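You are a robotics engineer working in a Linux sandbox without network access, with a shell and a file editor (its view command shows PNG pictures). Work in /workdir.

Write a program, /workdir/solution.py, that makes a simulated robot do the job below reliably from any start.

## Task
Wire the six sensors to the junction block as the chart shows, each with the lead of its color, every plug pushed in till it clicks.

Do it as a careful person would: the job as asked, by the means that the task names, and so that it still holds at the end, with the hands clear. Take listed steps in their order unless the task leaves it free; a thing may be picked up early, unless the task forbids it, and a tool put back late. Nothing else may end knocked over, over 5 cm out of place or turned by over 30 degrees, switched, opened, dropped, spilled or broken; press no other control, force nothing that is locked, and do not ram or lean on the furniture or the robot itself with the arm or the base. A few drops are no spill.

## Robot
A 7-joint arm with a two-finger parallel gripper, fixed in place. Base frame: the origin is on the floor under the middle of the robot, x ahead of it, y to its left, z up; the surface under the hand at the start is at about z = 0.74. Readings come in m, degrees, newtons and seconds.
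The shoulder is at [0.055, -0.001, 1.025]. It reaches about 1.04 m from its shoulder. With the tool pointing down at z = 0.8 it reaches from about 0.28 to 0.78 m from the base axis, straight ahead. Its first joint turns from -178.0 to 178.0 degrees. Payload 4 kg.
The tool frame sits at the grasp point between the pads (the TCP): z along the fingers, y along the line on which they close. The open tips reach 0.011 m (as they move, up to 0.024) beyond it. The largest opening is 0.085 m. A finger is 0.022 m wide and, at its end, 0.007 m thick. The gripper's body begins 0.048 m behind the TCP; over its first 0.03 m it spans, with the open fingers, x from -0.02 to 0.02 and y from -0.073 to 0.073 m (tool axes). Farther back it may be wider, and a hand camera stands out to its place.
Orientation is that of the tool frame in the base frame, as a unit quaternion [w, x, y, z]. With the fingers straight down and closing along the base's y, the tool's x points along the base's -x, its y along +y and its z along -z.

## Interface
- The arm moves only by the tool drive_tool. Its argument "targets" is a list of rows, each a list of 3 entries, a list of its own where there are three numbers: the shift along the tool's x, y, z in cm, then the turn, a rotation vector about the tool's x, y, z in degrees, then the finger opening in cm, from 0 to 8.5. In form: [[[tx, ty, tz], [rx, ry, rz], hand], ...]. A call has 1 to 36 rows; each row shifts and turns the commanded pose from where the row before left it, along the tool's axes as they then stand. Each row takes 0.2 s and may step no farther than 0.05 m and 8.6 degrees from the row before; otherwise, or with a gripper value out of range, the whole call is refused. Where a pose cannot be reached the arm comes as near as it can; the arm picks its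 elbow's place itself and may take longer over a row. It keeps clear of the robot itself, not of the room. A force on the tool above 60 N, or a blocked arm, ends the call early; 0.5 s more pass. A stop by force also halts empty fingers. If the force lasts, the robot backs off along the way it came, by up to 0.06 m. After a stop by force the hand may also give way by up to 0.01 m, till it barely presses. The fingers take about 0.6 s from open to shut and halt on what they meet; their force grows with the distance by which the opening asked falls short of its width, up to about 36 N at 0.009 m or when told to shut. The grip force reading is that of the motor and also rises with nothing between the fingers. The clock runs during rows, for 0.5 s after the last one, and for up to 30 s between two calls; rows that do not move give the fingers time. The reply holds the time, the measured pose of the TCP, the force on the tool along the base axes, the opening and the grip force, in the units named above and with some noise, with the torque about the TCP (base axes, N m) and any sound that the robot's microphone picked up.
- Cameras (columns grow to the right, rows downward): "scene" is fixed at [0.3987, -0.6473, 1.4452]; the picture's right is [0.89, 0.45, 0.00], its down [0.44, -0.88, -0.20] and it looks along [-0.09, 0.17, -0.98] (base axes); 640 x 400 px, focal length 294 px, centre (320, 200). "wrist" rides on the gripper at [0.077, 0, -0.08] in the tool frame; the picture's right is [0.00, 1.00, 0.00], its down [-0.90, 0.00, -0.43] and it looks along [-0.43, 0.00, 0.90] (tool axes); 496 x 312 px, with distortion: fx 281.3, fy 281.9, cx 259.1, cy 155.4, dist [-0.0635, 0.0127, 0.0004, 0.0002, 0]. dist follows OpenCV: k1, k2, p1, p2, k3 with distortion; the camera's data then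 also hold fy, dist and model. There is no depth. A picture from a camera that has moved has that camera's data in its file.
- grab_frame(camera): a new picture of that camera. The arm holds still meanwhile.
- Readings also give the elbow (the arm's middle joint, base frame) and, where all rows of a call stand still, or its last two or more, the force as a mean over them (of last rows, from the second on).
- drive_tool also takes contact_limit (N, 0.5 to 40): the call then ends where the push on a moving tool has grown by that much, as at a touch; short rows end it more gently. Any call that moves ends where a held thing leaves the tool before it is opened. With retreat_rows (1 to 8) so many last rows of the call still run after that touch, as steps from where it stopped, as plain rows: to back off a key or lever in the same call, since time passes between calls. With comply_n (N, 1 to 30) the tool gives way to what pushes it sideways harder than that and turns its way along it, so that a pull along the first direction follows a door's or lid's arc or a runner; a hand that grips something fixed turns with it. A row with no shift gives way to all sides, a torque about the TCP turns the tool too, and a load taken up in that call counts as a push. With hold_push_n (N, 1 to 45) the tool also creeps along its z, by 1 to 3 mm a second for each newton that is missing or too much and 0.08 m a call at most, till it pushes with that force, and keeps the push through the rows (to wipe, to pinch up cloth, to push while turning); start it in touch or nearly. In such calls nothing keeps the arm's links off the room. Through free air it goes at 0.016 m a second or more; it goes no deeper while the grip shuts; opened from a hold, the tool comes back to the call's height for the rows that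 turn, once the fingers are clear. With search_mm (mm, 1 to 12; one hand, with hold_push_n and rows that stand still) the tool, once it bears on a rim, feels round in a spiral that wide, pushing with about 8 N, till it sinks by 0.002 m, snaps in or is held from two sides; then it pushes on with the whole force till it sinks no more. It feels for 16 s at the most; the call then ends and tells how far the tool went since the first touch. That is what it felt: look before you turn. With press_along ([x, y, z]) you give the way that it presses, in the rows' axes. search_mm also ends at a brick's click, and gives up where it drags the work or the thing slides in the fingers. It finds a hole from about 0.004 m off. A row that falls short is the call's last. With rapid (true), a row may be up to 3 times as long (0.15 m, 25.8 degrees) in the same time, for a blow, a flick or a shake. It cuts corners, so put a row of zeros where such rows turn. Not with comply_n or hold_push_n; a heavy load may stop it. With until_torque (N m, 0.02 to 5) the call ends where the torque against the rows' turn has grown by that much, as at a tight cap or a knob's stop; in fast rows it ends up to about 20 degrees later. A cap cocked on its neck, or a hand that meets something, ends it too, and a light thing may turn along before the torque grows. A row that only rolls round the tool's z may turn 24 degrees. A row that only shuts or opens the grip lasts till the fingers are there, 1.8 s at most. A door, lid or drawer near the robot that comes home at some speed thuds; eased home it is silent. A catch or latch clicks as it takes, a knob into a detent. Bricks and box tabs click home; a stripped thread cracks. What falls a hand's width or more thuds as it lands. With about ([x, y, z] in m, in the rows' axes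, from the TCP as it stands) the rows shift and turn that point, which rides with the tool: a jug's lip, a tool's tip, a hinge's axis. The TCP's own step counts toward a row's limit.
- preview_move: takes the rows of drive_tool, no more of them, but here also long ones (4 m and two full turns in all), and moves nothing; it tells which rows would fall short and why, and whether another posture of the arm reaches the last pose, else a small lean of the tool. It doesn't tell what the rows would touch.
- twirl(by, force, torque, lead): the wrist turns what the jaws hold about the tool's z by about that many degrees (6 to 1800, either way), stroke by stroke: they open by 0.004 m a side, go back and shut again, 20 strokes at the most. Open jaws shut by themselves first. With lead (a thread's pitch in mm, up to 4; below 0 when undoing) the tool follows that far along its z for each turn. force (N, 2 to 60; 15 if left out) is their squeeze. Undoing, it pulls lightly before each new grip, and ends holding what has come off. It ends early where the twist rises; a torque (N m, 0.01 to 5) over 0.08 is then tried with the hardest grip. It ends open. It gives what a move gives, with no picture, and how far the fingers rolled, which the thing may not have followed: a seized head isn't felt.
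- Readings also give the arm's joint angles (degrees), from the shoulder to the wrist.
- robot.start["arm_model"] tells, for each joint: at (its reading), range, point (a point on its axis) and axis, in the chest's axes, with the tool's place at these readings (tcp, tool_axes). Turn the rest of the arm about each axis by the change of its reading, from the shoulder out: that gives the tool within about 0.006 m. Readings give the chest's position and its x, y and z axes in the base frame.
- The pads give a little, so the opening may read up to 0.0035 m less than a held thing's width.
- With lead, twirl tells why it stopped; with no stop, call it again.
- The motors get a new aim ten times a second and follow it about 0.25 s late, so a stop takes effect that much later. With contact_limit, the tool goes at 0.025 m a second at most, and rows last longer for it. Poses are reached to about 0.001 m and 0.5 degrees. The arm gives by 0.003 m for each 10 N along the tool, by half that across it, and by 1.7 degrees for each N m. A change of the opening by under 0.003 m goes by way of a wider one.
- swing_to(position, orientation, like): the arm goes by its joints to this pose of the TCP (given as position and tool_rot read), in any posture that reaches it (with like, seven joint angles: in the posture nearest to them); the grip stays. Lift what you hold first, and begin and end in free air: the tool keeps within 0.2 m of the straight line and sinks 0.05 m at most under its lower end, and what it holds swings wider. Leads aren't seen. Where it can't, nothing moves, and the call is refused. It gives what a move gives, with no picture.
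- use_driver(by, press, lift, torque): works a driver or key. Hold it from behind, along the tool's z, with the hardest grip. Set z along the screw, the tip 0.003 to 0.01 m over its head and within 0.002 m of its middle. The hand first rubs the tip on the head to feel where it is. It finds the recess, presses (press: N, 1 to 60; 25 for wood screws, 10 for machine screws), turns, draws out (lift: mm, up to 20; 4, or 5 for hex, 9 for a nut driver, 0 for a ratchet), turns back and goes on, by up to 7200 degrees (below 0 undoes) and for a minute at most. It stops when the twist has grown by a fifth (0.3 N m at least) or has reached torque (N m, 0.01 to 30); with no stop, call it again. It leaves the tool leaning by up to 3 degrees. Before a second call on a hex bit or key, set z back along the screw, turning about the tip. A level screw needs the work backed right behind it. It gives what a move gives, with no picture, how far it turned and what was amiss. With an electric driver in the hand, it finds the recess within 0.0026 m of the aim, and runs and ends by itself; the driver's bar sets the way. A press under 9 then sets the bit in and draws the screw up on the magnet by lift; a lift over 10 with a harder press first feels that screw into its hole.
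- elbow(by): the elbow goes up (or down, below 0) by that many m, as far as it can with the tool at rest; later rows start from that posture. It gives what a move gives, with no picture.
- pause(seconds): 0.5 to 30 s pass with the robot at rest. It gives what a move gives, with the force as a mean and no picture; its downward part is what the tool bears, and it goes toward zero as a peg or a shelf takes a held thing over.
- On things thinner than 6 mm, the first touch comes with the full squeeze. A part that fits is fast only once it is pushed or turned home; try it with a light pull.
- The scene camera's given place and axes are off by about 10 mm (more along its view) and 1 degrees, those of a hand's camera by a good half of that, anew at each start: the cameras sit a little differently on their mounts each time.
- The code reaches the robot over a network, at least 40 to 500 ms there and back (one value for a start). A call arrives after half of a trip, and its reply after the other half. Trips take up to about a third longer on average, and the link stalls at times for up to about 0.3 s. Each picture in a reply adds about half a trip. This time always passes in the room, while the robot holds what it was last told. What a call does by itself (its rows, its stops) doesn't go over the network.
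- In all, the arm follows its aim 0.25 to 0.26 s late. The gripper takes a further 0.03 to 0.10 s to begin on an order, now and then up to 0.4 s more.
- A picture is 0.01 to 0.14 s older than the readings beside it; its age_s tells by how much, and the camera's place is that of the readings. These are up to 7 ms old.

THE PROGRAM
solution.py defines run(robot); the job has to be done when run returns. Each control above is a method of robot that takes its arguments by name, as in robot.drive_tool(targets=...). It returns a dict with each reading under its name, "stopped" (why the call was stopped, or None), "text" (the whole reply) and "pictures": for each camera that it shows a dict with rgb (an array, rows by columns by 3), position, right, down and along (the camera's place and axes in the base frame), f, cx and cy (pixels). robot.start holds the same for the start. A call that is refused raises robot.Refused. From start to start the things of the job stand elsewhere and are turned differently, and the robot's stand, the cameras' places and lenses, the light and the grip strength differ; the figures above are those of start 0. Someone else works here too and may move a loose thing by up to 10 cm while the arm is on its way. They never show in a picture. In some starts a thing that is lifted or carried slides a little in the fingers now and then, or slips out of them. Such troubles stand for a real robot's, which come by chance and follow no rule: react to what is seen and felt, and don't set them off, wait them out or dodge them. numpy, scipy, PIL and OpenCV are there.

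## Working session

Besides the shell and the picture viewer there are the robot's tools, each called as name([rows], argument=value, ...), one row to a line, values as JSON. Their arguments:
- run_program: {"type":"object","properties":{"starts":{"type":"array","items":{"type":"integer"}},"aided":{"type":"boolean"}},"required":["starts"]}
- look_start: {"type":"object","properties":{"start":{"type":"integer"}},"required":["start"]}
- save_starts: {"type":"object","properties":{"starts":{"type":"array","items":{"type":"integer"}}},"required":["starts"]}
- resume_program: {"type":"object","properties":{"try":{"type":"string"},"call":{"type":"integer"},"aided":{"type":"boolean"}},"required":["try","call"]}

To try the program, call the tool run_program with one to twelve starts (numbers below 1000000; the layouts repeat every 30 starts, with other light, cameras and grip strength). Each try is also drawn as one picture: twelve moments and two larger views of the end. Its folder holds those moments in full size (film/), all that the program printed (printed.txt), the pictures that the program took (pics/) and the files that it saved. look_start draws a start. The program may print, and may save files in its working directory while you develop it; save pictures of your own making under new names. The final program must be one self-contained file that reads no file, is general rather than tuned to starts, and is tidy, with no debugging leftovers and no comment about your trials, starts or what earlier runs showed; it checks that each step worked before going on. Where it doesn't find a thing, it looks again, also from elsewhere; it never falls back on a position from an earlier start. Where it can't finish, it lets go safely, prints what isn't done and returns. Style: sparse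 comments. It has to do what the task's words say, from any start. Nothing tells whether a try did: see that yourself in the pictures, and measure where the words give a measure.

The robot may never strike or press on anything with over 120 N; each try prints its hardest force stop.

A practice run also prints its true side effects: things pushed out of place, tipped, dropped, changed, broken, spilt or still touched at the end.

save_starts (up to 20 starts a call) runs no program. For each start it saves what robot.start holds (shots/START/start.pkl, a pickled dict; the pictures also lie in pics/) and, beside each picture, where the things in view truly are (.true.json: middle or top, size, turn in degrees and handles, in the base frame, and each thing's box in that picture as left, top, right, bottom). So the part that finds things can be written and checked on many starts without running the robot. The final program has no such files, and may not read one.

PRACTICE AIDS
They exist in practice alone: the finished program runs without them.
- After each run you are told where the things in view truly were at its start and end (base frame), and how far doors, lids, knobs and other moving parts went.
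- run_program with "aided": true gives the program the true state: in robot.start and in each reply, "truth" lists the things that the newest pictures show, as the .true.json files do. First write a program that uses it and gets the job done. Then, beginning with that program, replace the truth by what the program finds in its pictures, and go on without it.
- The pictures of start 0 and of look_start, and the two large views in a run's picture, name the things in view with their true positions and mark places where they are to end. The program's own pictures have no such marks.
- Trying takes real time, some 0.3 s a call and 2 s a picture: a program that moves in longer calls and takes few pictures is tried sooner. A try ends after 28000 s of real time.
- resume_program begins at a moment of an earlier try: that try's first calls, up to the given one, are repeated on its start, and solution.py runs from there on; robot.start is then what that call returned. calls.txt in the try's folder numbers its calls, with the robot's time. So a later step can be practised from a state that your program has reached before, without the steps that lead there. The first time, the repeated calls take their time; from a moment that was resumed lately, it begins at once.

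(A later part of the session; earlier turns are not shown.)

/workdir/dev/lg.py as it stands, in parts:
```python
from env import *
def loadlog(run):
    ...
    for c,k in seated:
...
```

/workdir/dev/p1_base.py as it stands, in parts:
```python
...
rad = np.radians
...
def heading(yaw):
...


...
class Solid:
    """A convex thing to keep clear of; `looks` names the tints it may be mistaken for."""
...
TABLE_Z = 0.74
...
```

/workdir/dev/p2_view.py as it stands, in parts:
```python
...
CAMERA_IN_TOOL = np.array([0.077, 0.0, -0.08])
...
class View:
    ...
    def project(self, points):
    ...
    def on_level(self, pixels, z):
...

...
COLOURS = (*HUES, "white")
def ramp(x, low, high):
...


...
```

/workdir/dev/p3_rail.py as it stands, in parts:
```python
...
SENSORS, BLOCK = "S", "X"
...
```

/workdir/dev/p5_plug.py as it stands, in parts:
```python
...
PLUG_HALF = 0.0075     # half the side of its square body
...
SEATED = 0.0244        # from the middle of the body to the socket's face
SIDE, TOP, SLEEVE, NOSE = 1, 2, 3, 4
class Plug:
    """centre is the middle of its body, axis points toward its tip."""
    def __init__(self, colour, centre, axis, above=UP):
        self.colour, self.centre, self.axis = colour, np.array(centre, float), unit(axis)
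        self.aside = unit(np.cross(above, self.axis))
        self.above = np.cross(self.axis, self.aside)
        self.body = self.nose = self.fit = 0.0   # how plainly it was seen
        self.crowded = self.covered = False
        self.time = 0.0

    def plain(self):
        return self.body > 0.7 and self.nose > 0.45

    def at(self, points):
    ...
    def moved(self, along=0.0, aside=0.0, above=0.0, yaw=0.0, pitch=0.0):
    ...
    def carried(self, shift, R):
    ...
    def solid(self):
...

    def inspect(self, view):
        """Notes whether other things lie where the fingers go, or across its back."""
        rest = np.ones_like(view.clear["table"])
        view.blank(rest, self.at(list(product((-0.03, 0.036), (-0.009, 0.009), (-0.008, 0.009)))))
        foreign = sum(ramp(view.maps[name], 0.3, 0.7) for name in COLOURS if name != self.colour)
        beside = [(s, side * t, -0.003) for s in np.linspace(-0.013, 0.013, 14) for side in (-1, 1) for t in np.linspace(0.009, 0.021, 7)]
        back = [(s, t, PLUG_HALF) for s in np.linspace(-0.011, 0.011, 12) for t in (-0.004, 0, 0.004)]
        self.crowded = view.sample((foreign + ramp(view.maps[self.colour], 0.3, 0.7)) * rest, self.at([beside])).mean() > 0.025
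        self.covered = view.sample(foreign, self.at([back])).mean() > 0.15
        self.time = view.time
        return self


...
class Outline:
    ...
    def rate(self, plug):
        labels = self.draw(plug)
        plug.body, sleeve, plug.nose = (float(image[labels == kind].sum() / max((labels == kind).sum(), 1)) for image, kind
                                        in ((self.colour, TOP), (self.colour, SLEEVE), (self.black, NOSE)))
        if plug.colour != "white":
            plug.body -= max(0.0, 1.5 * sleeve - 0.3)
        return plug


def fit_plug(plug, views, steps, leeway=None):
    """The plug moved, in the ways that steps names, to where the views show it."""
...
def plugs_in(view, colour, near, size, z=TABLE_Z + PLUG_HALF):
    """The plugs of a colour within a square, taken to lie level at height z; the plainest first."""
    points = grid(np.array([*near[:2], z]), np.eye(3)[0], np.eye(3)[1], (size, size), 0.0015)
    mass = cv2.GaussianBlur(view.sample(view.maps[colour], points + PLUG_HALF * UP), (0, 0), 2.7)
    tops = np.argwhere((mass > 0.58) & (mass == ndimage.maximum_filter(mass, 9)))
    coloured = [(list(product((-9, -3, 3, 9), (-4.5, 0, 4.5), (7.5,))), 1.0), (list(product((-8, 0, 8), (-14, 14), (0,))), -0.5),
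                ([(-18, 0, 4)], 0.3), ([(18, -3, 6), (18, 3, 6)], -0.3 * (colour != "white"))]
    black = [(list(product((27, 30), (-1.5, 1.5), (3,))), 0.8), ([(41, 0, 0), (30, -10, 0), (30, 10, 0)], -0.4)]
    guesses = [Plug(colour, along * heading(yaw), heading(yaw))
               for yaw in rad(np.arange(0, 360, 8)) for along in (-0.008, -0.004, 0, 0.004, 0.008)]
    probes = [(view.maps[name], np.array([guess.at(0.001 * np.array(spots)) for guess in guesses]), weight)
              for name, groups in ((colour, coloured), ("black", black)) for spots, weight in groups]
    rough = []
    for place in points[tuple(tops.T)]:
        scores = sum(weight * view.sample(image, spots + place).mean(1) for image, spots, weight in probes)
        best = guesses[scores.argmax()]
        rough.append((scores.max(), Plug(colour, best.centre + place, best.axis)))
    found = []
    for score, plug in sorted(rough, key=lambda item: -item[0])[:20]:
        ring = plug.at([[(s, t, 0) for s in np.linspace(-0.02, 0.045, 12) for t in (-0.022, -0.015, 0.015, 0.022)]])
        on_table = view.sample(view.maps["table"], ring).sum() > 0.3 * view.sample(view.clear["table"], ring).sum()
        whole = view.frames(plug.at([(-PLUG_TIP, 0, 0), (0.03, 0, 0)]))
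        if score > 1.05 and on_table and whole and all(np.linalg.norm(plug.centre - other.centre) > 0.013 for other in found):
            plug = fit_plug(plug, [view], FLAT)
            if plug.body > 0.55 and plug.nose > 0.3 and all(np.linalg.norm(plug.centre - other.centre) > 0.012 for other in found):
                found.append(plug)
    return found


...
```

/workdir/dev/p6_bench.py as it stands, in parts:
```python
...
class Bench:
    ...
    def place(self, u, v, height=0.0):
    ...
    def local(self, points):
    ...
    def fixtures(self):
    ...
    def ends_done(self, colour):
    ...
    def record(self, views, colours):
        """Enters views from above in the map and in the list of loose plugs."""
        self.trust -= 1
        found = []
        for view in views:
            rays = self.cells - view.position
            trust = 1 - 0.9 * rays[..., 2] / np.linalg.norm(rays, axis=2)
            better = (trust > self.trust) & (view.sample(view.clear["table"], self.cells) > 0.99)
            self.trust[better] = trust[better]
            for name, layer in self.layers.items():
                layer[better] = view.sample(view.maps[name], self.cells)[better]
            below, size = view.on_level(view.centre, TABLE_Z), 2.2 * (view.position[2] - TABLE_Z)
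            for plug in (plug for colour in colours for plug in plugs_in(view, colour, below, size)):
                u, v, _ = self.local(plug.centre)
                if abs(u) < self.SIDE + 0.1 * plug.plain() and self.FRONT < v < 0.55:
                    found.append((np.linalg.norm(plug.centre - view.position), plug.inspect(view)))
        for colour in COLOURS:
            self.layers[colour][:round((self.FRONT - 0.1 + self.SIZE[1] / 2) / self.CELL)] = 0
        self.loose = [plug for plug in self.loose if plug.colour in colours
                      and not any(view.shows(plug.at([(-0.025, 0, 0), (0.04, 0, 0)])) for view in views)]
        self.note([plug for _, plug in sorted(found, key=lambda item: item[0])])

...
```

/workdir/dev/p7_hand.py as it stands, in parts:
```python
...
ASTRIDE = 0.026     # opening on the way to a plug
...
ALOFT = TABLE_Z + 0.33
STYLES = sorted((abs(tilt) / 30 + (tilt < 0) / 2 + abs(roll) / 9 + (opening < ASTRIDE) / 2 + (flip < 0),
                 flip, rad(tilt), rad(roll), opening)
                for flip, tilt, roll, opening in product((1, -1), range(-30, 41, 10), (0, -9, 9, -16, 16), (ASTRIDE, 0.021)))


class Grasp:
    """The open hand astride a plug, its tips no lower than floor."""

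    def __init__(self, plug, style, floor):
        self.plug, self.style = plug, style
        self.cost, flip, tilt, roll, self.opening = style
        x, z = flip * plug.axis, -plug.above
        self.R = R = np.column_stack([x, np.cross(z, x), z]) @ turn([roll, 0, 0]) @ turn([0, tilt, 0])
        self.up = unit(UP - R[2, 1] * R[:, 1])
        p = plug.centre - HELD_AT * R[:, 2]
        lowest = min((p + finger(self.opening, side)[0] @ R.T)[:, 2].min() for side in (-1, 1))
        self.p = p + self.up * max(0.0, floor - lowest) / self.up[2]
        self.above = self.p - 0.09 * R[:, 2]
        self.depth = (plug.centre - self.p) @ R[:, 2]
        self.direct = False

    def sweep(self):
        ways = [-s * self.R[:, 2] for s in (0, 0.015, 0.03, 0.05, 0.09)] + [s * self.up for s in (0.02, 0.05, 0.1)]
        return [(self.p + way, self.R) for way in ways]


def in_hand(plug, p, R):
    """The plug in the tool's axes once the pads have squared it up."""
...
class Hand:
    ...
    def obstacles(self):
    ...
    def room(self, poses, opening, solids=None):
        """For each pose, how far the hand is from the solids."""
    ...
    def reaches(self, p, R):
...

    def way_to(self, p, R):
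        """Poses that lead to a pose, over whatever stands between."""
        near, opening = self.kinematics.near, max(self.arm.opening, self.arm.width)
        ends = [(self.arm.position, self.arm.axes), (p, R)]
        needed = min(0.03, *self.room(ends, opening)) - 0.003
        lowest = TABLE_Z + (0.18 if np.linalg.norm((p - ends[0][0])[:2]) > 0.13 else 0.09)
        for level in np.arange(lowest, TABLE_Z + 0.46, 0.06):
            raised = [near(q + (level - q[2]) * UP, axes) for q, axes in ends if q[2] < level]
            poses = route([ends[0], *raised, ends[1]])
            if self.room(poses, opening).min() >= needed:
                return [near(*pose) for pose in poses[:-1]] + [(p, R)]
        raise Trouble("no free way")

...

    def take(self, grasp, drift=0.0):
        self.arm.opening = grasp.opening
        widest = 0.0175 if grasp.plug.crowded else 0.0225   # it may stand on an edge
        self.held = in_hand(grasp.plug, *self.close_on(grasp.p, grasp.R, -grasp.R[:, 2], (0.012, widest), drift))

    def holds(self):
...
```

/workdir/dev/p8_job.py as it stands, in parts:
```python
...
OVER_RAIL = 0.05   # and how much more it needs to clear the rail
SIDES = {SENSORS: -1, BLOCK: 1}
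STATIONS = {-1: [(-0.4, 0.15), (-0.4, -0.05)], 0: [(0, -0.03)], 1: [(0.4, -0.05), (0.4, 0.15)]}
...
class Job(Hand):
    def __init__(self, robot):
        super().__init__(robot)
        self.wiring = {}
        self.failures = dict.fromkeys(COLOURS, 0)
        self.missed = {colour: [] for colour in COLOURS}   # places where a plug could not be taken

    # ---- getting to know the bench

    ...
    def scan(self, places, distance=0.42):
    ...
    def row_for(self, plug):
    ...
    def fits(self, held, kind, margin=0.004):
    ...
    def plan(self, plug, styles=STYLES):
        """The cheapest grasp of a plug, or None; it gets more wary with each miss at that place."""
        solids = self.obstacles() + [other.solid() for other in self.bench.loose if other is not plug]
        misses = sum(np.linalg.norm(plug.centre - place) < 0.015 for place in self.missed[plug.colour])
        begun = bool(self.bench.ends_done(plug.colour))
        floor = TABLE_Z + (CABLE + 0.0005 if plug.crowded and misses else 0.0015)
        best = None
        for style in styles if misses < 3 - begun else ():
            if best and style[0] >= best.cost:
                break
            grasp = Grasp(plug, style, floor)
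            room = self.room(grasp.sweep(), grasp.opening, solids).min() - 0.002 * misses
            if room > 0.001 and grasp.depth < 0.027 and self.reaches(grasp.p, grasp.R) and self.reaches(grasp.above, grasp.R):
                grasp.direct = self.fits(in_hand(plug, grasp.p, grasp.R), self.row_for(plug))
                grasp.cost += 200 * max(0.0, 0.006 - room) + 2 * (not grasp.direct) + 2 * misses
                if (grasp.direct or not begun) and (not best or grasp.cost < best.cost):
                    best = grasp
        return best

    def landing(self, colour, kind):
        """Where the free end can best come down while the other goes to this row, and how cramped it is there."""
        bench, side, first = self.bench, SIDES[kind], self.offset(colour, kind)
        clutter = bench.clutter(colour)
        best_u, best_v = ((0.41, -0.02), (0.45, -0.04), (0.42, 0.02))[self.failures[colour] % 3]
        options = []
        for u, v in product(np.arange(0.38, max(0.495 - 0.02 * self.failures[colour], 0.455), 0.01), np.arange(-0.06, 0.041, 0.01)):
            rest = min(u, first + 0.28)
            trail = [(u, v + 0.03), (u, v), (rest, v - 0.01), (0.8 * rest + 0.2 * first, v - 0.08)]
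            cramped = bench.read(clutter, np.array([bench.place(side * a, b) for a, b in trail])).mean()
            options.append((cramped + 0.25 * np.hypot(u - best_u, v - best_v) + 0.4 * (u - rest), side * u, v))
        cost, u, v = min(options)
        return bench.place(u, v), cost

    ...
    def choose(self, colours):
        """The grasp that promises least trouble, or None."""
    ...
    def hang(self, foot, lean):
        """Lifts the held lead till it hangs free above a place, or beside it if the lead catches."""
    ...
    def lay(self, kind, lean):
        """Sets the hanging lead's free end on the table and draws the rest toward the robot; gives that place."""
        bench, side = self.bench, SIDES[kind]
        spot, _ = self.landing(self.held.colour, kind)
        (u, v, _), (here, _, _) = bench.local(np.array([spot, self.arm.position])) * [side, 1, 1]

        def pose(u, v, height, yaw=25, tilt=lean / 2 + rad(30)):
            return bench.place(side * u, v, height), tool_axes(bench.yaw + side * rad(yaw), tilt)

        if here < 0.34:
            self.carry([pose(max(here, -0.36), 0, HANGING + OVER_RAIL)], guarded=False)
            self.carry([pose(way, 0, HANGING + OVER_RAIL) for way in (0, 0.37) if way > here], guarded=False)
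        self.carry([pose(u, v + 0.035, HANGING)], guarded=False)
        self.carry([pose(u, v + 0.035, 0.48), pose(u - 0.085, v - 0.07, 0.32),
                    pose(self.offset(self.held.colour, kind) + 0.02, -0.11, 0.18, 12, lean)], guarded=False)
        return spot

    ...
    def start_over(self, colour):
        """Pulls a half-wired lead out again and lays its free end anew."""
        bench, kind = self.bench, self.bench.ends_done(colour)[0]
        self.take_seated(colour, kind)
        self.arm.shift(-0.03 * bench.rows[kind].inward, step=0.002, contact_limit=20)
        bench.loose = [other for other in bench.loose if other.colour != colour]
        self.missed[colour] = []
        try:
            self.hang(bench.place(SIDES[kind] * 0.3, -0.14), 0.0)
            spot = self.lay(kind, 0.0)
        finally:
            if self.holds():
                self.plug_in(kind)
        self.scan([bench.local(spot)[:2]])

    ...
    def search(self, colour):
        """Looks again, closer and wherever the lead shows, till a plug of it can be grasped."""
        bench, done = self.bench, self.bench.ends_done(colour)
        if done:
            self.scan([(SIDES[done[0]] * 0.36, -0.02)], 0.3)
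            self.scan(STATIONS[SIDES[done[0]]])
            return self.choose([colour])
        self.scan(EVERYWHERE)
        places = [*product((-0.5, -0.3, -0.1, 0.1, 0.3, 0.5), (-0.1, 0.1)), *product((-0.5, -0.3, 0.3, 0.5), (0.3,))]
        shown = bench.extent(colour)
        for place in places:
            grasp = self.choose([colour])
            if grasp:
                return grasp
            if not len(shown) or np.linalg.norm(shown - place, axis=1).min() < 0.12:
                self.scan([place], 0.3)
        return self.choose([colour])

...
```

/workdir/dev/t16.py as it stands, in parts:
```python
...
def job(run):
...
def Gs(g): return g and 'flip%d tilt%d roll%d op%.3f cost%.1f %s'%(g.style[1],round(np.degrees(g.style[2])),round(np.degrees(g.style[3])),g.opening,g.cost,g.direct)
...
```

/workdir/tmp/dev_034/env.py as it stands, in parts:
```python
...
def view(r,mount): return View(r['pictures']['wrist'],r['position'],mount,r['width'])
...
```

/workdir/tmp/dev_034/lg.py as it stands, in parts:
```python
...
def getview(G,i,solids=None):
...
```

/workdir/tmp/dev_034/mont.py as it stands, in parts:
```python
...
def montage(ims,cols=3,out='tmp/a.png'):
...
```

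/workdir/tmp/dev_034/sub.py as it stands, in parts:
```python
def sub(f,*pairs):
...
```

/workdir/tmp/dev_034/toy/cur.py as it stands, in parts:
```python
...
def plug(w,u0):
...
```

View /workdir/tmp/a.png

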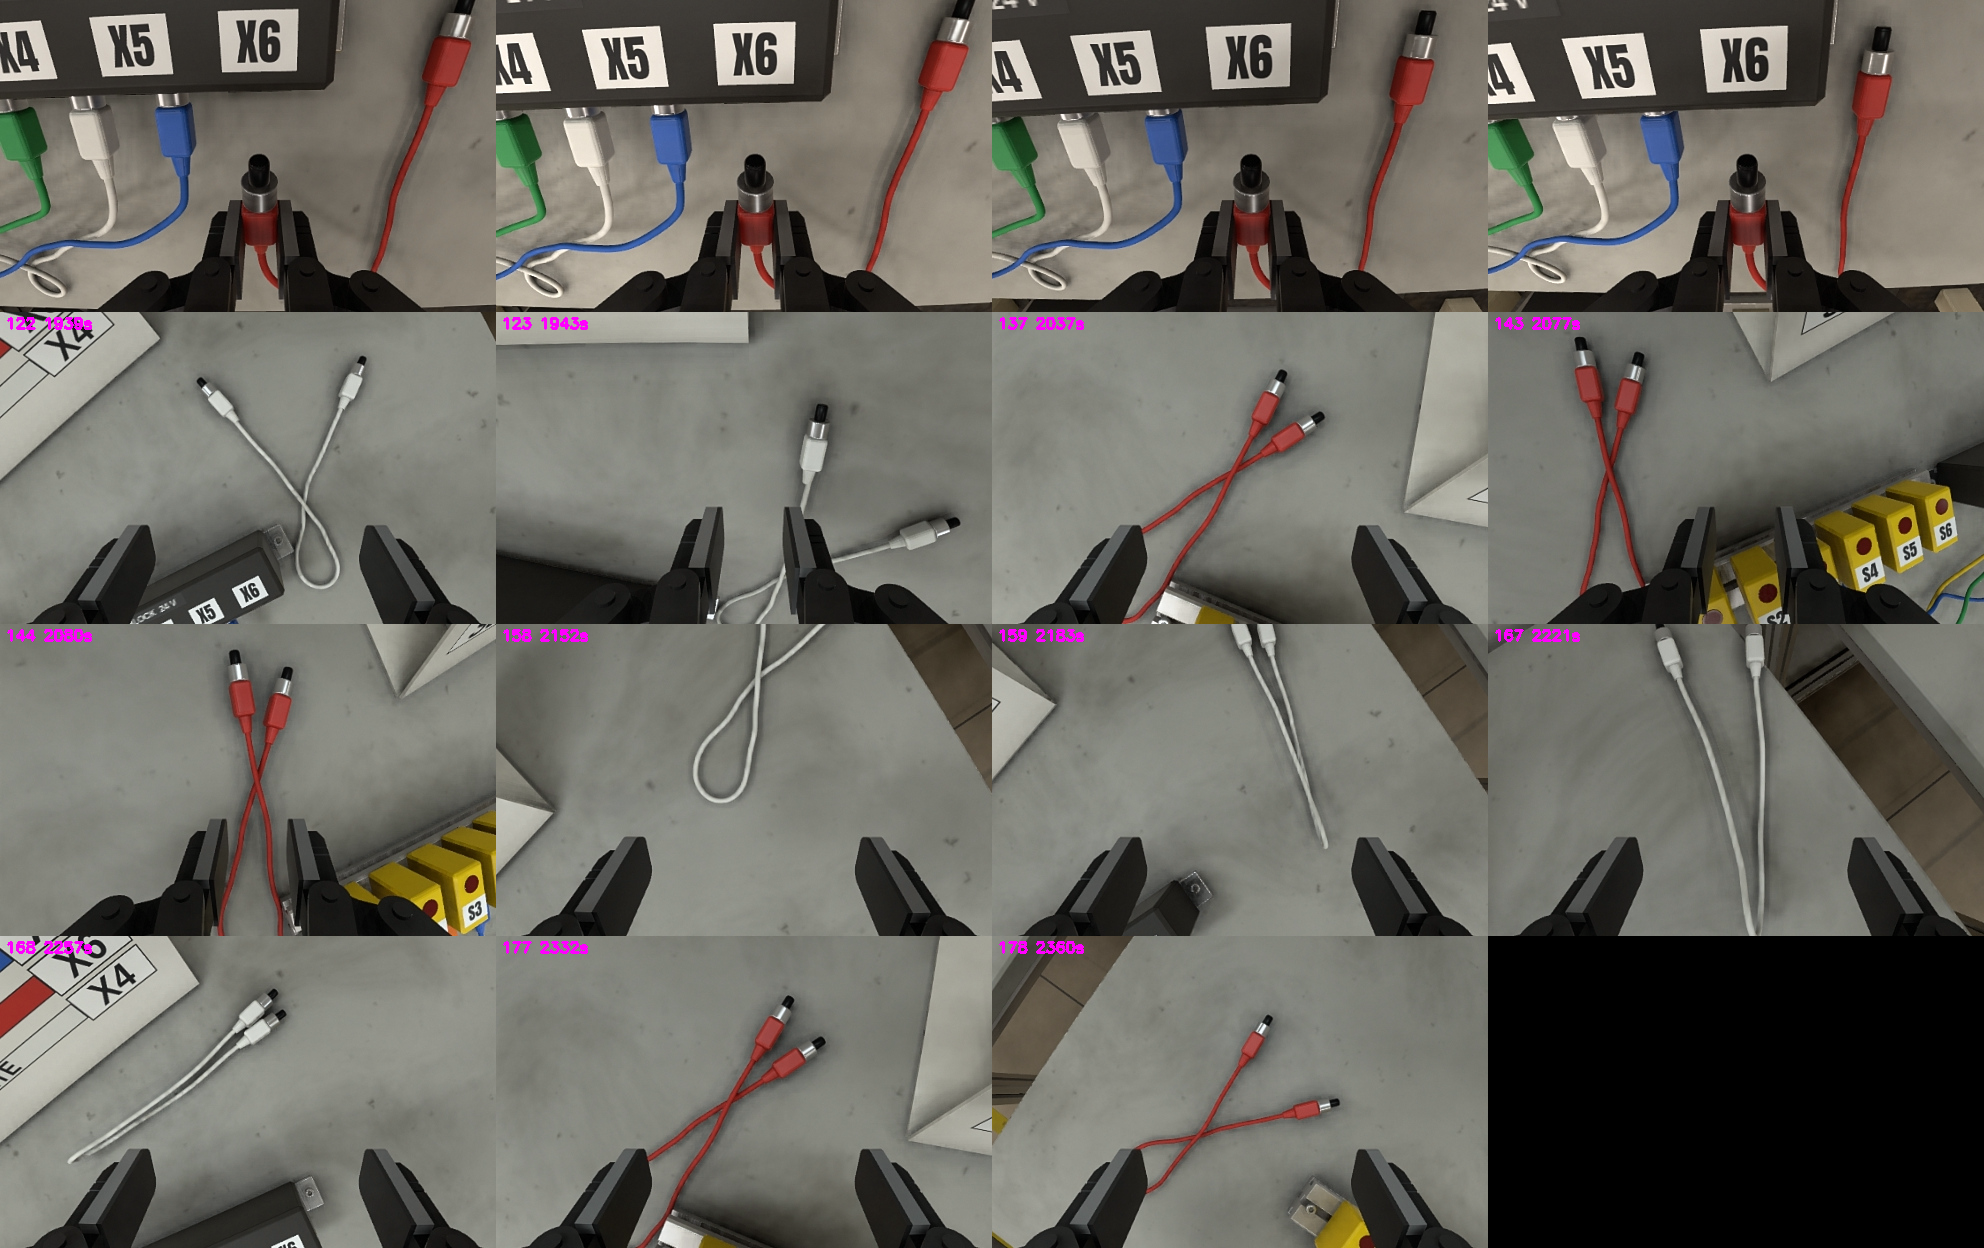

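```bash
cd /workdir; cp -r dev tmp/dev_036; cd dev; python3 - <<'EOF'
from sub import sub
sub('p5_plug.py',
'''        self.body = self.nose = self.fit = 0.0   # how plainly it was seen
''','''        self.body = self.nose = self.fit = 0.0   # how plainly it was seen
        self.nose_hidden = False
''',
'''    def plain(self):
''','''    def credible(self):
        return self.body > 0.55 and self.nose > 0.3 or self.body > 0.78 and self.nose_hidden

    def plain(self):
''',
'''    def inspect(self, view):
''','''    def core(self):
        """What a finger must miss to push a loose plug aside."""
        sections = ((-0.026, 0.003), (-0.012, 0.007), (SEATED, 0.007))
        return Solid(self.at([(s, side * t, h) for (s, t), side, h in product(sections, (-1, 1), (-0.0085, -0.002))]))

    def inspect(self, view):
''',
'''        plug.body, sleeve, plug.nose = (float(image[labels == kind].sum() / max((labels == kind).sum(), 1)) for image, kind
                                        in ((self.colour, TOP), (self.colour, SLEEVE), (self.black, NOSE)))
''','''        parts = (self.colour, TOP), (self.colour, SLEEVE), (self.black, NOSE), (1 - self.clear_black, NOSE)
        plug.body, sleeve, plug.nose, hidden = (float(image[labels == kind].sum() / max((labels == kind).sum(), 1)) for image, kind in parts)
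        plug.nose_hidden = plug.nose + hidden > 0.8
''',
'''            if plug.body > 0.55 and plug.nose > 0.3 and all(''','''            if plug.credible() and all(''')
sub('p7_hand.py',
'''STYLES = sorted((abs(tilt) / 30 + (tilt < 0) / 2 + abs(roll) / 9 + (opening < ASTRIDE) / 2 + (flip < 0),
                 flip, rad(tilt), rad(roll), opening)
                for flip, tilt, roll, opening in product((1, -1), range(-30, 41, 10), (0, -9, 9, -16, 16), (ASTRIDE, 0.021)))
''','''OPENINGS = {ASTRIDE: 0, 0.021: 0.5, 0.018: 2}   # and what each costs
STYLES = sorted((abs(tilt) / 30 + (tilt < 0) / 2 + abs(roll) / 9 + OPENINGS[opening] + (flip < 0), flip, rad(tilt), rad(roll), opening)
                for flip, tilt, roll, opening in product((1, -1), range(-30, 41, 10), (0, -9, 9, -16, 16), OPENINGS))
''',
'''    def way_to(self, p, R):
''','''    def in_sight(self, grasp):
        """Whether the camera sees the plug from above the grasp."""
        line = np.linspace(grasp.plug.at([0.022, 0, PLUG_HALF]), grasp.above + grasp.R @ CAMERA_IN_TOOL, 30)
        return all(solid.distance(line).min() > 0.004 for solid in self.obstacles())

    def way_to(self, p, R):
''',
'''    def take(self, grasp, drift=0.0):
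        self.arm.opening = grasp.opening
''','''    def take(self, grasp, drift=0.0):
        solids = self.obstacles() + [plug.solid() for plug in self.bench.loose if plug is not grasp.plug]
        wider = (opening for opening in (0.05, 0.04, 0.033) if np.any(drift) and self.room(grasp.sweep(), opening, solids).min() > 0.005)
        self.arm.opening = next(wider, grasp.opening)
''')
sub('p8_job.py',
'''   # places where a plug could not be taken
''','''   # places where a plug could not be taken
        self.landed = {colour: [] for colour in COLOURS}   # and where a free end was set down
''',
('''        solids = self.obstacles() + [other.solid() for other in self.bench.loose if other is not plug]
''','''        misses = '''),
'''        others = [other for other in self.bench.loose if other is not plug and np.linalg.norm(other.centre - plug.centre) < 0.15]
        solids, outlines = self.obstacles() + [other.core() for other in others], [other.solid() for other in others]
''',
'''                grasp.cost += 200 * max(0.0, 0.006 - room) + 2 * (not grasp.direct) + 2 * misses
''','''                spare = self.room(grasp.sweep(), grasp.opening, outlines).min()
                grasp.cost += 200 * max(0.0, 0.006 - room, 0.006 - spare) + 600 * max(0.0, -spare)
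                grasp.cost += 2 * (not grasp.direct) + 3 * (not self.in_sight(grasp)) + 2 * misses
''',
'''        best_u, best_v = ((0.41, -0.02), (0.45, -0.04), (0.42, 0.02))[self.failures[colour] % 3]
''','',
'''            options.append((cramped + 0.25 * np.hypot(u - best_u, v - best_v) + 0.4 * (u - rest), side * u, v))
''','''            tried = sum(max(0.0, 0.06 - np.linalg.norm(bench.place(side * u, v) - spot)) for spot in self.landed[colour])
            options.append((cramped + 0.25 * np.hypot(u - 0.41, v + 0.02) + 0.4 * (u - rest) + tried, side * u, v))
''',
'''        spot, _ = self.landing(self.held.colour, kind)
''','''        spot, _ = self.landing(self.held.colour, kind)
        self.landed[self.held.colour].append(spot)
''',
'''        """Pulls a half-wired lead out again and lays its free end anew."""
''','''        """Pulls a half-wired lead out again and lays its free end anew, every other time by way of the other row."""
''',
'''            self.hang(bench.place(SIDES[kind] * 0.3, -0.14), 0.0)
''','''            self.hang(bench.place(SIDES[kind] * 0.3, -0.14), 0.0)
            if len(self.landed[colour]) % 2 == 0:
                kind = BLOCK if kind == SENSORS else SENSORS
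''',
'''            self.scan([(SIDES[done[0]] * 0.36, -0.02)], 0.3)
            self.scan(STATIONS[SIDES[done[0]]])
            return self.choose([colour])
''','''            side = SIDES[done[0]]
            for places, distance in (([(side * 0.36, -0.02)], 0.3), (STATIONS[side], 0.42), ([(side * 0.22, -0.08)], 0.26),
                                     ([(side * 0.08, -0.07)], 0.3)):
                self.scan(places, distance)
                grasp = self.choose([colour])
                if grasp:
                    break
            return grasp
''')
EOF
cat sub.py; cat env.py; sed -n '/def plan/,/def urgency/p' p8_job.py
```

```text
def sub(f,*pairs):
    s=open(f'/workdir/dev/{f}').read()
    for a,b in zip(pairs[::2],pairs[1::2]):
        if isinstance(a,tuple):
            i=s.index(a[0]); j=s.index(a[1],i+1) if a[1] else len(s); s=s[:i]+b+s[j:]
        else:
            assert s.count(a)==1,(f,a,s.count(a)); s=s.replace(a,b)
    open(f'/workdir/dev/{f}','w').write(s)
import glob,pickle,time,sys
sys.path.insert(0,'/workdir/dev')
from mont import *
for f in sorted(glob.glob('/workdir/dev/p[1-8]_*.py')): exec(compile(open(f).read(),f,'exec'))
RUNS=['013_start22']+[f'014_start{s}' for s in (2,4,7,16,19,25)]
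def view(r,mount): return View(r['pictures']['wrist'],r['position'],mount,r['width'])
def world(run):
    L,mount,rv=load(run)[:3]
    rows=[Row('S',[0,0,0],0),Row('X',[0,0,0],0)]; [r.set(v) for r,v in zip(rows,rv)]
    O=(rows[0].sockets.mean(0)+rows[1].sockets.mean(0))/2
    v=view([r for t,r in L if t=='chart'][0],mount); v.sort_colours(); c=chart_in(v,O,rows[0].yaw)
    return L,mount,rows,O,rows[0].solids()+rows[1].solids()+[c.solid()]
def drawplug(im,v,p,col=(255,0,255)):
    for k,c in PLUG_PARTS: cv2.polylines(im,[cv2.convexHull(np.round(v.project(p.at(c))).astype(np.int32))],True,col,1)
    def plan(self, plug, styles=STYLES):
        """The cheapest grasp of a plug, or None; it gets more wary with each miss at that place."""
        others = [other for other in self.bench.loose if other is not plug and np.linalg.norm(other.centre - plug.centre) < 0.15]
        solids, outlines = self.obstacles() + [other.core() for other in others], [other.solid() for other in others]
        misses = sum(np.linalg.norm(plug.centre - place) < 0.015 for place in self.missed[plug.colour])
        begun = bool(self.bench.ends_done(plug.colour))
        floor = TABLE_Z + (CABLE + 0.0005 if plug.crowded and misses else 0.0015)
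        best = None
        for style in styles if misses < 3 - begun else ():
            if best and style[0] >= best.cost:
                break
            grasp = Grasp(plug, style, floor)
            room = self.room(grasp.sweep(), grasp.opening, solids).min() - 0.002 * misses
            if room > 0.001 and grasp.depth < 0.027 and self.reaches(grasp.p, grasp.R) and self.reaches(grasp.above, grasp.R):
                grasp.direct = self.fits(in_hand(plug, grasp.p, grasp.R), self.row_for(plug))
                spare = self.room(grasp.sweep(), grasp.opening, outlines).min()
                grasp.cost += 200 * max(0.0, 0.006 - room, 0.006 - spare) + 600 * max(0.0, -spare)
                grasp.cost += 2 * (not grasp.direct) + 3 * (not self.in_sight(grasp)) + 2 * misses
                if (grasp.direct or not begun) and (not best or grasp.cost < best.cost):
                    best = grasp
        return best

    def landing(self, colour, kind):
        """Where the free end can best come down while the other goes to this row, and how cramped it is there."""
        bench, side, first = self.bench, SIDES[kind], self.offset(colour, kind)
        clutter = bench.clutter(colour)
        options = []
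        for u, v in product(np.arange(0.38, max(0.495 - 0.02 * self.failures[colour], 0.455), 0.01), np.arange(-0.06, 0.041, 0.01)):
            rest = min(u, first + 0.28)
            trail = [(u, v + 0.03), (u, v), (rest, v - 0.01), (0.8 * rest + 0.2 * first, v - 0.08)]
            cramped = bench.read(clutter, np.array([bench.place(side * a, b) for a, b in trail])).mean()
            tried = sum(max(0.0, 0.06 - np.linalg.norm(bench.place(side * u, v) - spot)) for spot in self.landed[colour])
            options.append((cramped + 0.25 * np.hypot(u - 0.41, v + 0.02) + 0.4 * (u - rest) + tried, side * u, v))
        cost, u, v = min(options)
        return bench.place(u, v), cost

    def urgency(self, colour):
```

```bash
cd /workdir; python3 dev/t16.py 036_start163 orange 20 21 22 23 25 26 27 28; python3 dev/t16.py 036_start163 red 110 137 144 177;  python3 dev/t16.py 036_start163 white 168; cat > dev/t18.py <<'EOF'
from t16 import *
ims=[]
for run in sys.argv[1:]:
    G,J=job(run); B=J.bench
    for i,x in enumerate(G['views']):
        if 'scan' not in x[0] or i%2: continue
        v,_=getview(G,i)
        for col in COLOURS:
            if len(B.ends_done(col))==2: continue
            for p in plugs_in(v,col,v.on_level(v.centre,TABLE_Z),2.2*(v.position[2]-TABLE_Z)):
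                u,w,_=B.local(p.centre)
                if p.nose<=0.3 and abs(u)<0.6 and -0.19<w<0.55:
                    im=v.rgb.copy(); c=v.project(p.centre).astype(int); cv2.line(im,tuple(c.tolist()),tuple(v.project(p.at([0.035,0,0])).astype(int).tolist()),(255,0,255),1)
                    im=cv2.copyMakeBorder(im,40,40,40,40,cv2.BORDER_CONSTANT)[c[1]:c[1]+80,c[0]:c[0]+80]; im=cv2.resize(im,(200,200))
                    cv2.putText(im,'%s %d %s %.2f'%(run[-3:],i,col[:3],p.body),(3,14),0,0.5,(0,255,255),1); ims.append(im)
print(len(ims)); montage(ims[:54],9)
EOF
time python3 dev/t18.py 036_start155 036_start164 036_start162 036_start168
```

```text
20 scan/wire []
21 scan/search []
22 scan/search [('[-0.212 -0.03 ] y-14 b0.87 n0.00', 'flip1 tilt20 roll-9 op0.026 cost1.7 True')]
23 scan/search [('[-0.211 -0.031] y-16 b0.93 n0.01', 'flip1 tilt20 roll-9 op0.026 cost1.7 True')]
25 scan/start_over []
26 scan/search []
27 scan/search [('[-0.197 -0.03 ] y-21 b0.87 n0.00', 'flip1 tilt20 roll-16 op0.018 cost5.4 True')]
28 scan/search [('[-0.197 -0.03 ] y-25 b0.79 n0.13', None)]
110 scan/lay_out [('[-0.278  0.21 ] y-3 b0.94 n0.82', 'flip1 tilt20 roll-16 op0.021 cost4.3 True'), ('[-0.253  0.195] y-34 b0.94 n0.84', 'flip1 tilt20 roll16 op0.021 cost5.6 True')]
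137 scan/lay_out [('[-0.253  0.195] y-34 b0.95 n0.85', 'flip1 tilt20 roll16 op0.021 cost5.6 True'), ('[-0.278  0.209] y-3 b0.95 n0.85', 'flip1 tilt20 roll-16 op0.021 cost4.3 True')]
144 spot/sight/pick_up [('[-0.278  0.212] y-7 b0.93 n0.85', 'flip1 tilt40 roll-16 op0.021 cost4.8 True'), ('[-0.255  0.196] y-33 b0.93 n0.86', 'flip1 tilt10 roll16 op0.026 cost5.9 True')]
177 scan/lay_out [('[-0.255  0.196] y-33 b0.95 n0.85', 'flip1 tilt10 roll16 op0.026 cost5.9 True'), ('[-0.278  0.212] y-8 b0.95 n0.83', 'flip1 tilt40 roll-16 op0.021 cost4.8 True'), ('[-0.28   0.168] y-18 b0.55 n0.42', 'flip1 tilt40 roll-9 op0.026 cost3.3 True')]
168 scan/lay_out [('[0.307 0.216] y-71 b0.89 n0.88', 'flip1 tilt40 roll-16 op0.026 cost7.7 True'), ('[0.304 0.197] y-77 b0.88 n0.89', 'flip1 tilt0 roll16 op0.026 cost6.9 True')]
3
real	0m25.342s
user	0m24.419s
sys	0m1.278s
```

View /workdir/tmp/a.png

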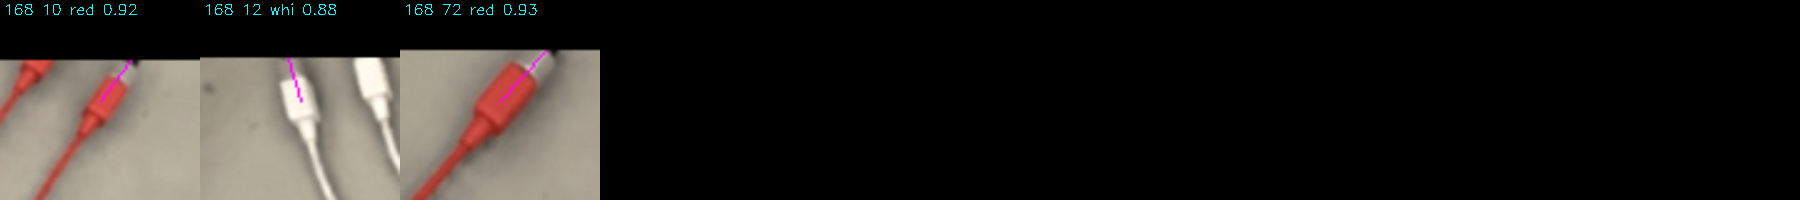

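```bash
cd /workdir/dev; python3 - <<'EOF'
from sub import sub
sub('p5_plug.py',('''    def core(self):''','''    def inspect'''),'')
sub('p6_bench.py',
'''found.append((np.linalg.norm(plug.centre - view.position), plug.inspect(view)))''',
'''found.append((np.linalg.norm(plug.centre - view.position) + plug.nose_hidden * (plug.nose < 0.45), plug.inspect(view)))''')
sub('p8_job.py',
('''        others = [other for other in self.bench.loose if other is not plug and''','''        misses = '''),
'''        solids, others = self.obstacles(), [other.solid() for other in self.bench.loose if other is not plug]
''',
('''            room = self.room(grasp.sweep(), grasp.opening, solids)''','''                grasp.cost += 2 * (not grasp.direct)'''),
'''            room, spare = (self.room(grasp.sweep(), grasp.opening, things).min() - 0.002 * misses for things in (solids, others))
            if (room > 0.001 and spare > -NUDGE and grasp.depth < 0.027
                    and self.reaches(grasp.p, grasp.R) and self.reaches(grasp.above, grasp.R)):
                grasp.direct = self.fits(in_hand(plug, grasp.p, grasp.R), self.row_for(plug))
                grasp.cost += 200 * max(0.0, 0.006 - min(room, spare)) + 800 * max(0.0, 0.001 - spare)
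''',
'''SIDES = {''','''NUDGE = 0.003      # how far a finger's back may push a loose plug aside
SIDES = {''')
sub('p6_bench.py',' + plug.nose_hidden * (plug.nose < 0.45)',' + (plug.nose < 0.3)')
EOF
cd ..; python3 dev/t16.py 036_start163 red 110 137 144;  python3 dev/t16.py 036_start163 white 168 159
cat > dev/t19.py <<'EOF'
from t16 import *
G,J=job('036_start163'); B=J.bench; B.seated={}
for d in np.arange(0.018,0.04,0.002):
    a=Plug('red',B.place(-0.4,0.1,PLUG_HALF),heading(B.yaw)); b=a.moved(aside=d); B.loose=[a,b]; t=time.time(); print(round(d,3),Gs(J.plan(a)),round(time.time()-t,2))
EOF
python3 dev/t19.py
```

```text
110 scan/lay_out [('[-0.278  0.21 ] y-3 b0.94 n0.82', 'flip1 tilt30 roll-16 op0.021 cost4.8 True'), ('[-0.253  0.195] y-34 b0.94 n0.84', 'flip1 tilt20 roll16 op0.021 cost6.7 True')]
137 scan/lay_out [('[-0.253  0.195] y-34 b0.95 n0.85', 'flip1 tilt20 roll16 op0.021 cost6.8 True'), ('[-0.278  0.209] y-3 b0.95 n0.85', 'flip1 tilt30 roll-16 op0.021 cost4.9 True')]
144 spot/sight/pick_up [('[-0.278  0.212] y-7 b0.93 n0.85', 'flip1 tilt40 roll-16 op0.021 cost5.6 True'), ('[-0.255  0.196] y-33 b0.93 n0.86', 'flip1 tilt20 roll16 op0.021 cost7.9 True')]
168 scan/lay_out [('[0.307 0.216] y-71 b0.89 n0.88', None), ('[0.304 0.197] y-77 b0.88 n0.89', None)]
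159 scan/lay_out []
0.018 None 0.84
0.02 None 0.81
0.022 flip1 tilt0 roll16 op0.018 cost8.6 True 0.96
0.024 flip1 tilt0 roll16 op0.021 cost6.4 True 1.14
0.026 flip1 tilt0 roll16 op0.021 cost4.9 True 1.36
0.028 flip1 tilt0 roll16 op0.021 cost3.2 True 0.87
0.03 flip1 tilt0 roll16 op0.026 cost2.7 True 0.75
0.032 flip1 tilt0 roll9 op0.026 cost2.1 True 0.49
0.034 flip1 tilt0 roll0 op0.021 cost1.4 True 0.23
0.036 flip1 tilt0 roll0 op0.026 cost0.9 True 0.07
0.038 flip1 tilt0 roll0 op0.021 cost0.7 True 0.04
```

```bash
cd /workdir; cat > dev/t20.py <<'EOF'
from t16 import *
steps = dict(along=0.002, aside=0.001, above=0.001, yaw=0.03, pitch=0.08)
leeway = dict(along=0.004, aside=0.001, above=0.001, yaw=0.02, pitch=0.05)
for run in sys.argv[1:]:
    G,J=job(run); B=J.bench
    for i,x in enumerate(G['views']):
        if 'refit' not in x[0]: continue
        view,h=getview(G,i,B.fixtures()); colour=h.colour
        view.clear[colour] *= colour != "white"
        view.maps[colour] = ramp(view.maps[colour], 0.05, 0.4) * view.clear[colour]
        e=h.carried(view.tcp,view.tool); out=[]
        for pitch in (0,-0.4,0.4):
            p=fit_plug(e.moved(pitch=pitch),[view],steps,leeway); l=p.carried(-view.tcp@view.tool,view.tool.T)
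            out.append('%.2f n%.2f p%3d %s'%(p.fit,p.nose,np.degrees(np.arcsin(l.axis[2])),(1000*l.centre).round(1)))
        print(run[-3:],i,colour[:3],' | '.join(out))
EOF
python3 dev/t20.py 036_start164 036_start162
```

```text
164 17 whi 0.36 n0.92 p -2 [-1.   0.  19.2] | 0.28 n0.95 p 20 [-3.  -0.3 18. ] | 0.32 n0.86 p-19 [ 5.8  0.2 18.5]
164 21 whi 0.33 n0.88 p  0 [-0.6 -0.  19.1] | 0.29 n0.94 p 20 [-2.9 -0.1 17.9] | 0.25 n0.80 p-19 [ 5.5  0.  18. ]
164 27 blu 0.94 n0.89 p 10 [-2.1  0.6 19.1] | 0.91 n0.96 p 31 [-3.5 -0.1 17.4] | 0.89 n0.87 p -9 [ 1.7 -0.2 19.2]
164 33 blu 0.87 n0.87 p  0 [-0.4  0.1 19.1] | 0.81 n0.94 p 19 [-2.8  0.4 17.8] | 0.69 n0.82 p-16 [ 4.9  0.3 17.6]
164 39 yel 0.99 n0.83 p 11 [ 0.2  0.2 20.2] | 1.00 n0.94 p 30 [-1.4  0.6 19. ] | 0.83 n0.79 p -7 [ 3.5 -0.3 19.7]
164 45 yel 0.96 n0.89 p  0 [-0.4  0.1 19.1] | 1.00 n0.95 p 20 [-2.3  0.  17.2] | 0.78 n0.85 p-15 [ 4.6  0.3 17.3]
164 57 gre 1.03 n0.86 p 20 [-1.1  0.4 22. ] | 0.98 n0.94 p 40 [-2.8  0.5 20.1] | 0.89 n0.75 p  0 [ 1.5 -0.3 22.1]
164 61 gre 0.85 n0.89 p  0 [-1.9  0.2 19.6] | 0.85 n0.95 p 19 [-3.8  0.  17.6] | 0.73 n0.87 p-16 [ 3.2  0.1 18.1]
164 67 red 0.83 n0.93 p -2 [-2.5  0.3 20.4] | 0.69 n0.97 p 20 [-4.8  0.  17.5] | 0.87 n0.93 p-19 [ 3.1 -0.1 19.3]
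164 68 red 0.88 n0.94 p -4 [-2.3  0.7 20.4] | 0.75 n0.97 p 16 [-5.   0.5 19. ] | 0.84 n0.93 p-19 [ 3.4  0.3 18.9]
164 69 red 0.91 n0.94 p -6 [-2.   1.  21.2] | 0.79 n0.97 p 15 [-5.3  1.1 19.3] | 0.82 n0.94 p-21 [ 3.4  1.  19.3]
164 70 red 0.91 n0.94 p -7 [-1.7  0.9 21. ] | 0.80 n0.97 p 13 [-5.2  1.  19.5] | 0.80 n0.93 p-23 [ 4.6  0.8 18.4]
164 78 red 0.89 n0.88 p -1 [-2.4  0.4 21.4] | 0.81 n0.95 p 19 [-4.7  0.2 19.2] | 0.84 n0.90 p-18 [ 2.5  0.  20.4]
164 82 red 0.99 n0.82 p 10 [-0.2  0.1 20.3] | 0.98 n0.94 p 31 [-1.5 -0.1 18.5] | 0.81 n0.77 p -7 [ 3.2 -0.3 19.7]
164 94 ora 0.91 n0.84 p  0 [ 0.1  0.1 18.4] | 0.94 n0.94 p 20 [-2.3 -0.  16.6] | 0.76 n0.83 p-17 [ 4.4  0.2 17.5]
164 101 ora 0.92 n0.88 p  0 [-1.   0.2 18.7] | 0.95 n0.94 p 20 [-3.2  0.  17.2] | 0.78 n0.86 p-16 [ 3.3  0.  18. ]
162 16 gre 0.98 n0.84 p 11 [-0.7 -0.3 21.4] | 0.98 n0.93 p 31 [-1.9 -0.2 19.4] | 0.81 n0.75 p -8 [ 2.8  0.2 20.9]
162 20 gre 0.64 n0.84 p  0 [-1.5 -0.5 19. ] | 0.63 n0.93 p 20 [-3.9 -0.5 17.5] | 0.49 n0.82 p-17 [ 2.9  0.  18.8]
162 25 ora 1.00 n0.79 p 32 [-2.2 -0.5 22.5] | 0.98 n0.89 p 50 [-2.6 -0.2 21.7] | 0.82 n0.61 p 10 [-0.3 -0.  23. ]
162 34 ora 0.92 n0.86 p  1 [-0.4 -0.5 18.5] | 0.93 n0.93 p 20 [-2.3 -0.3 17.1] | 0.75 n0.80 p-16 [ 4.2 -0.  17.9]
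162 38 ora 0.85 n0.88 p  0 [-1.5 -0.4 19.8] | 0.83 n0.94 p 19 [-3.4 -0.3 18.1] | 0.70 n0.82 p-17 [ 3.3  0.1 18.8]
162 44 yel 0.93 n0.86 p  0 [ 0.  -0.2 19.2] | 0.94 n0.93 p 19 [-2.1 -0.4 17.5] | 0.75 n0.80 p-16 [ 4.3 -0.  18.5]
162 50 yel 0.90 n0.85 p  0 [ 0.8 -0.5 19.4] | 0.95 n0.94 p 19 [-1.2 -0.  17.3] | 0.74 n0.82 p-17 [ 5.  -0.  18.3]
162 55 whi 0.33 n0.88 p -1 [-1.5 -0.3 18.6] | 0.28 n0.94 p 20 [-3.2 -0.2 17.5] | 0.27 n0.82 p-18 [ 3.9 -0.1 18.1]
162 59 whi 0.32 n0.87 p  0 [-0.8 -0.2 18. ] | 0.28 n0.94 p 21 [-2.8 -0.  16.9] | 0.24 n0.79 p-18 [ 4.5 -0.2 17.3]
162 72 blu 0.89 n0.85 p  0 [-0.8 -0.4 18.8] | 0.95 n0.96 p 23 [-3.  -0.1 17. ] | 0.72 n0.80 p-16 [ 3.7 -0.  17.5]
162 78 blu 0.97 n0.86 p  1 [-0.7 -0.3 21.4] | 1.00 n0.92 p 21 [-2.4 -0.1 20. ] | 0.77 n0.79 p-16 [ 3.9 -0.1 20.6]
162 101 red 0.94 n0.85 p 11 [-0.2 -0.2 18.4] | 0.97 n0.92 p 31 [-1.5 -0.4 16.9] | 0.76 n0.74 p -8 [ 3.1 -0.1 19.1]
162 107 red 0.89 n0.87 p  2 [-0.9  0.1 18.4] | 0.93 n0.95 p 20 [-2.6 -0.2 17.1] | 0.71 n0.80 p-16 [ 4.1 -0.1 17.3]
```

```bash
cd /workdir/dev; python3 - <<'EOF'
from sub import sub
sub('p7_hand.py',('''OPENINGS = {''','''

class Grasp'''),'''STYLES = sorted((abs(tilt) / 30 + (tilt < 0) / 2 + abs(roll) / 9 + (opening < ASTRIDE) / 2 + (flip < 0),
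                 flip, rad(tilt), rad(roll), opening)
                for flip, tilt, roll, opening in product((1, -1), range(-30, 41, 10), (0, -9, 9, -16, 16), (ASTRIDE, 0.021)))
''')
EOF
cat build.sh; ls -t | head -40; ls ../runs | tail -15; grep -n -e ' 20[3-9]\.' -e ' 21[0-9]\.' -e ' 22[0-3]\.' ../runs/036_start163/calls.txt | cut -c1-140
```

```text
#!/bin/sh
cd /workdir
cat dev/p[1-8]_*.py > solution.py
[ "$1" = final ] || cat dev/wrap.py $1 >> solution.py
python3 -c "exec(open('solution.py').read())" && wc -l solution.py
p7_hand.py
t20.py
t19.py
p6_bench.py
p8_job.py
p5_plug.py
t18.py
t17.py
t16.py
p3_rail.py
t15.py
t14.py
x_neck.py
t13.py
p1_base.py
p2_view.py
t12.py
wrap.py
tops.py
t11.py
lg.py
x_crawl.py
toy
x_land.py
x_model.py
layouts.py
landings.py
x_unplug.py
top.py
x_watch.py
x_fast.py
moves.py
show.sh
t8.py
t10.py
x_lay.py
mkfast.py
x_short.py
t9.py
sub.py
034_start142
034_start94
035_start136
036_start153
036_start155
036_start156
036_start159
036_start160
036_start162
036_start163
036_start164
036_start167
036_start168
036_start170
036_start173
83:83 203.8 s drive_tool
84:84 205.7 s drive_tool
85:85 206.9 s drive_tool
86:86 208.0 s drive_tool
87:87 212.8 s drive_tool
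88:88 214.3 s drive_tool
89:89 214.4 s grab_frame
90:90 216.2 s drive_tool
91:91 217.0 s drive_tool
92:92 217.1 s grab_frame
93:93 222.1 s swing_to
94:94 222.9 s drive_tool
95:95 223.0 s grab_frame
```

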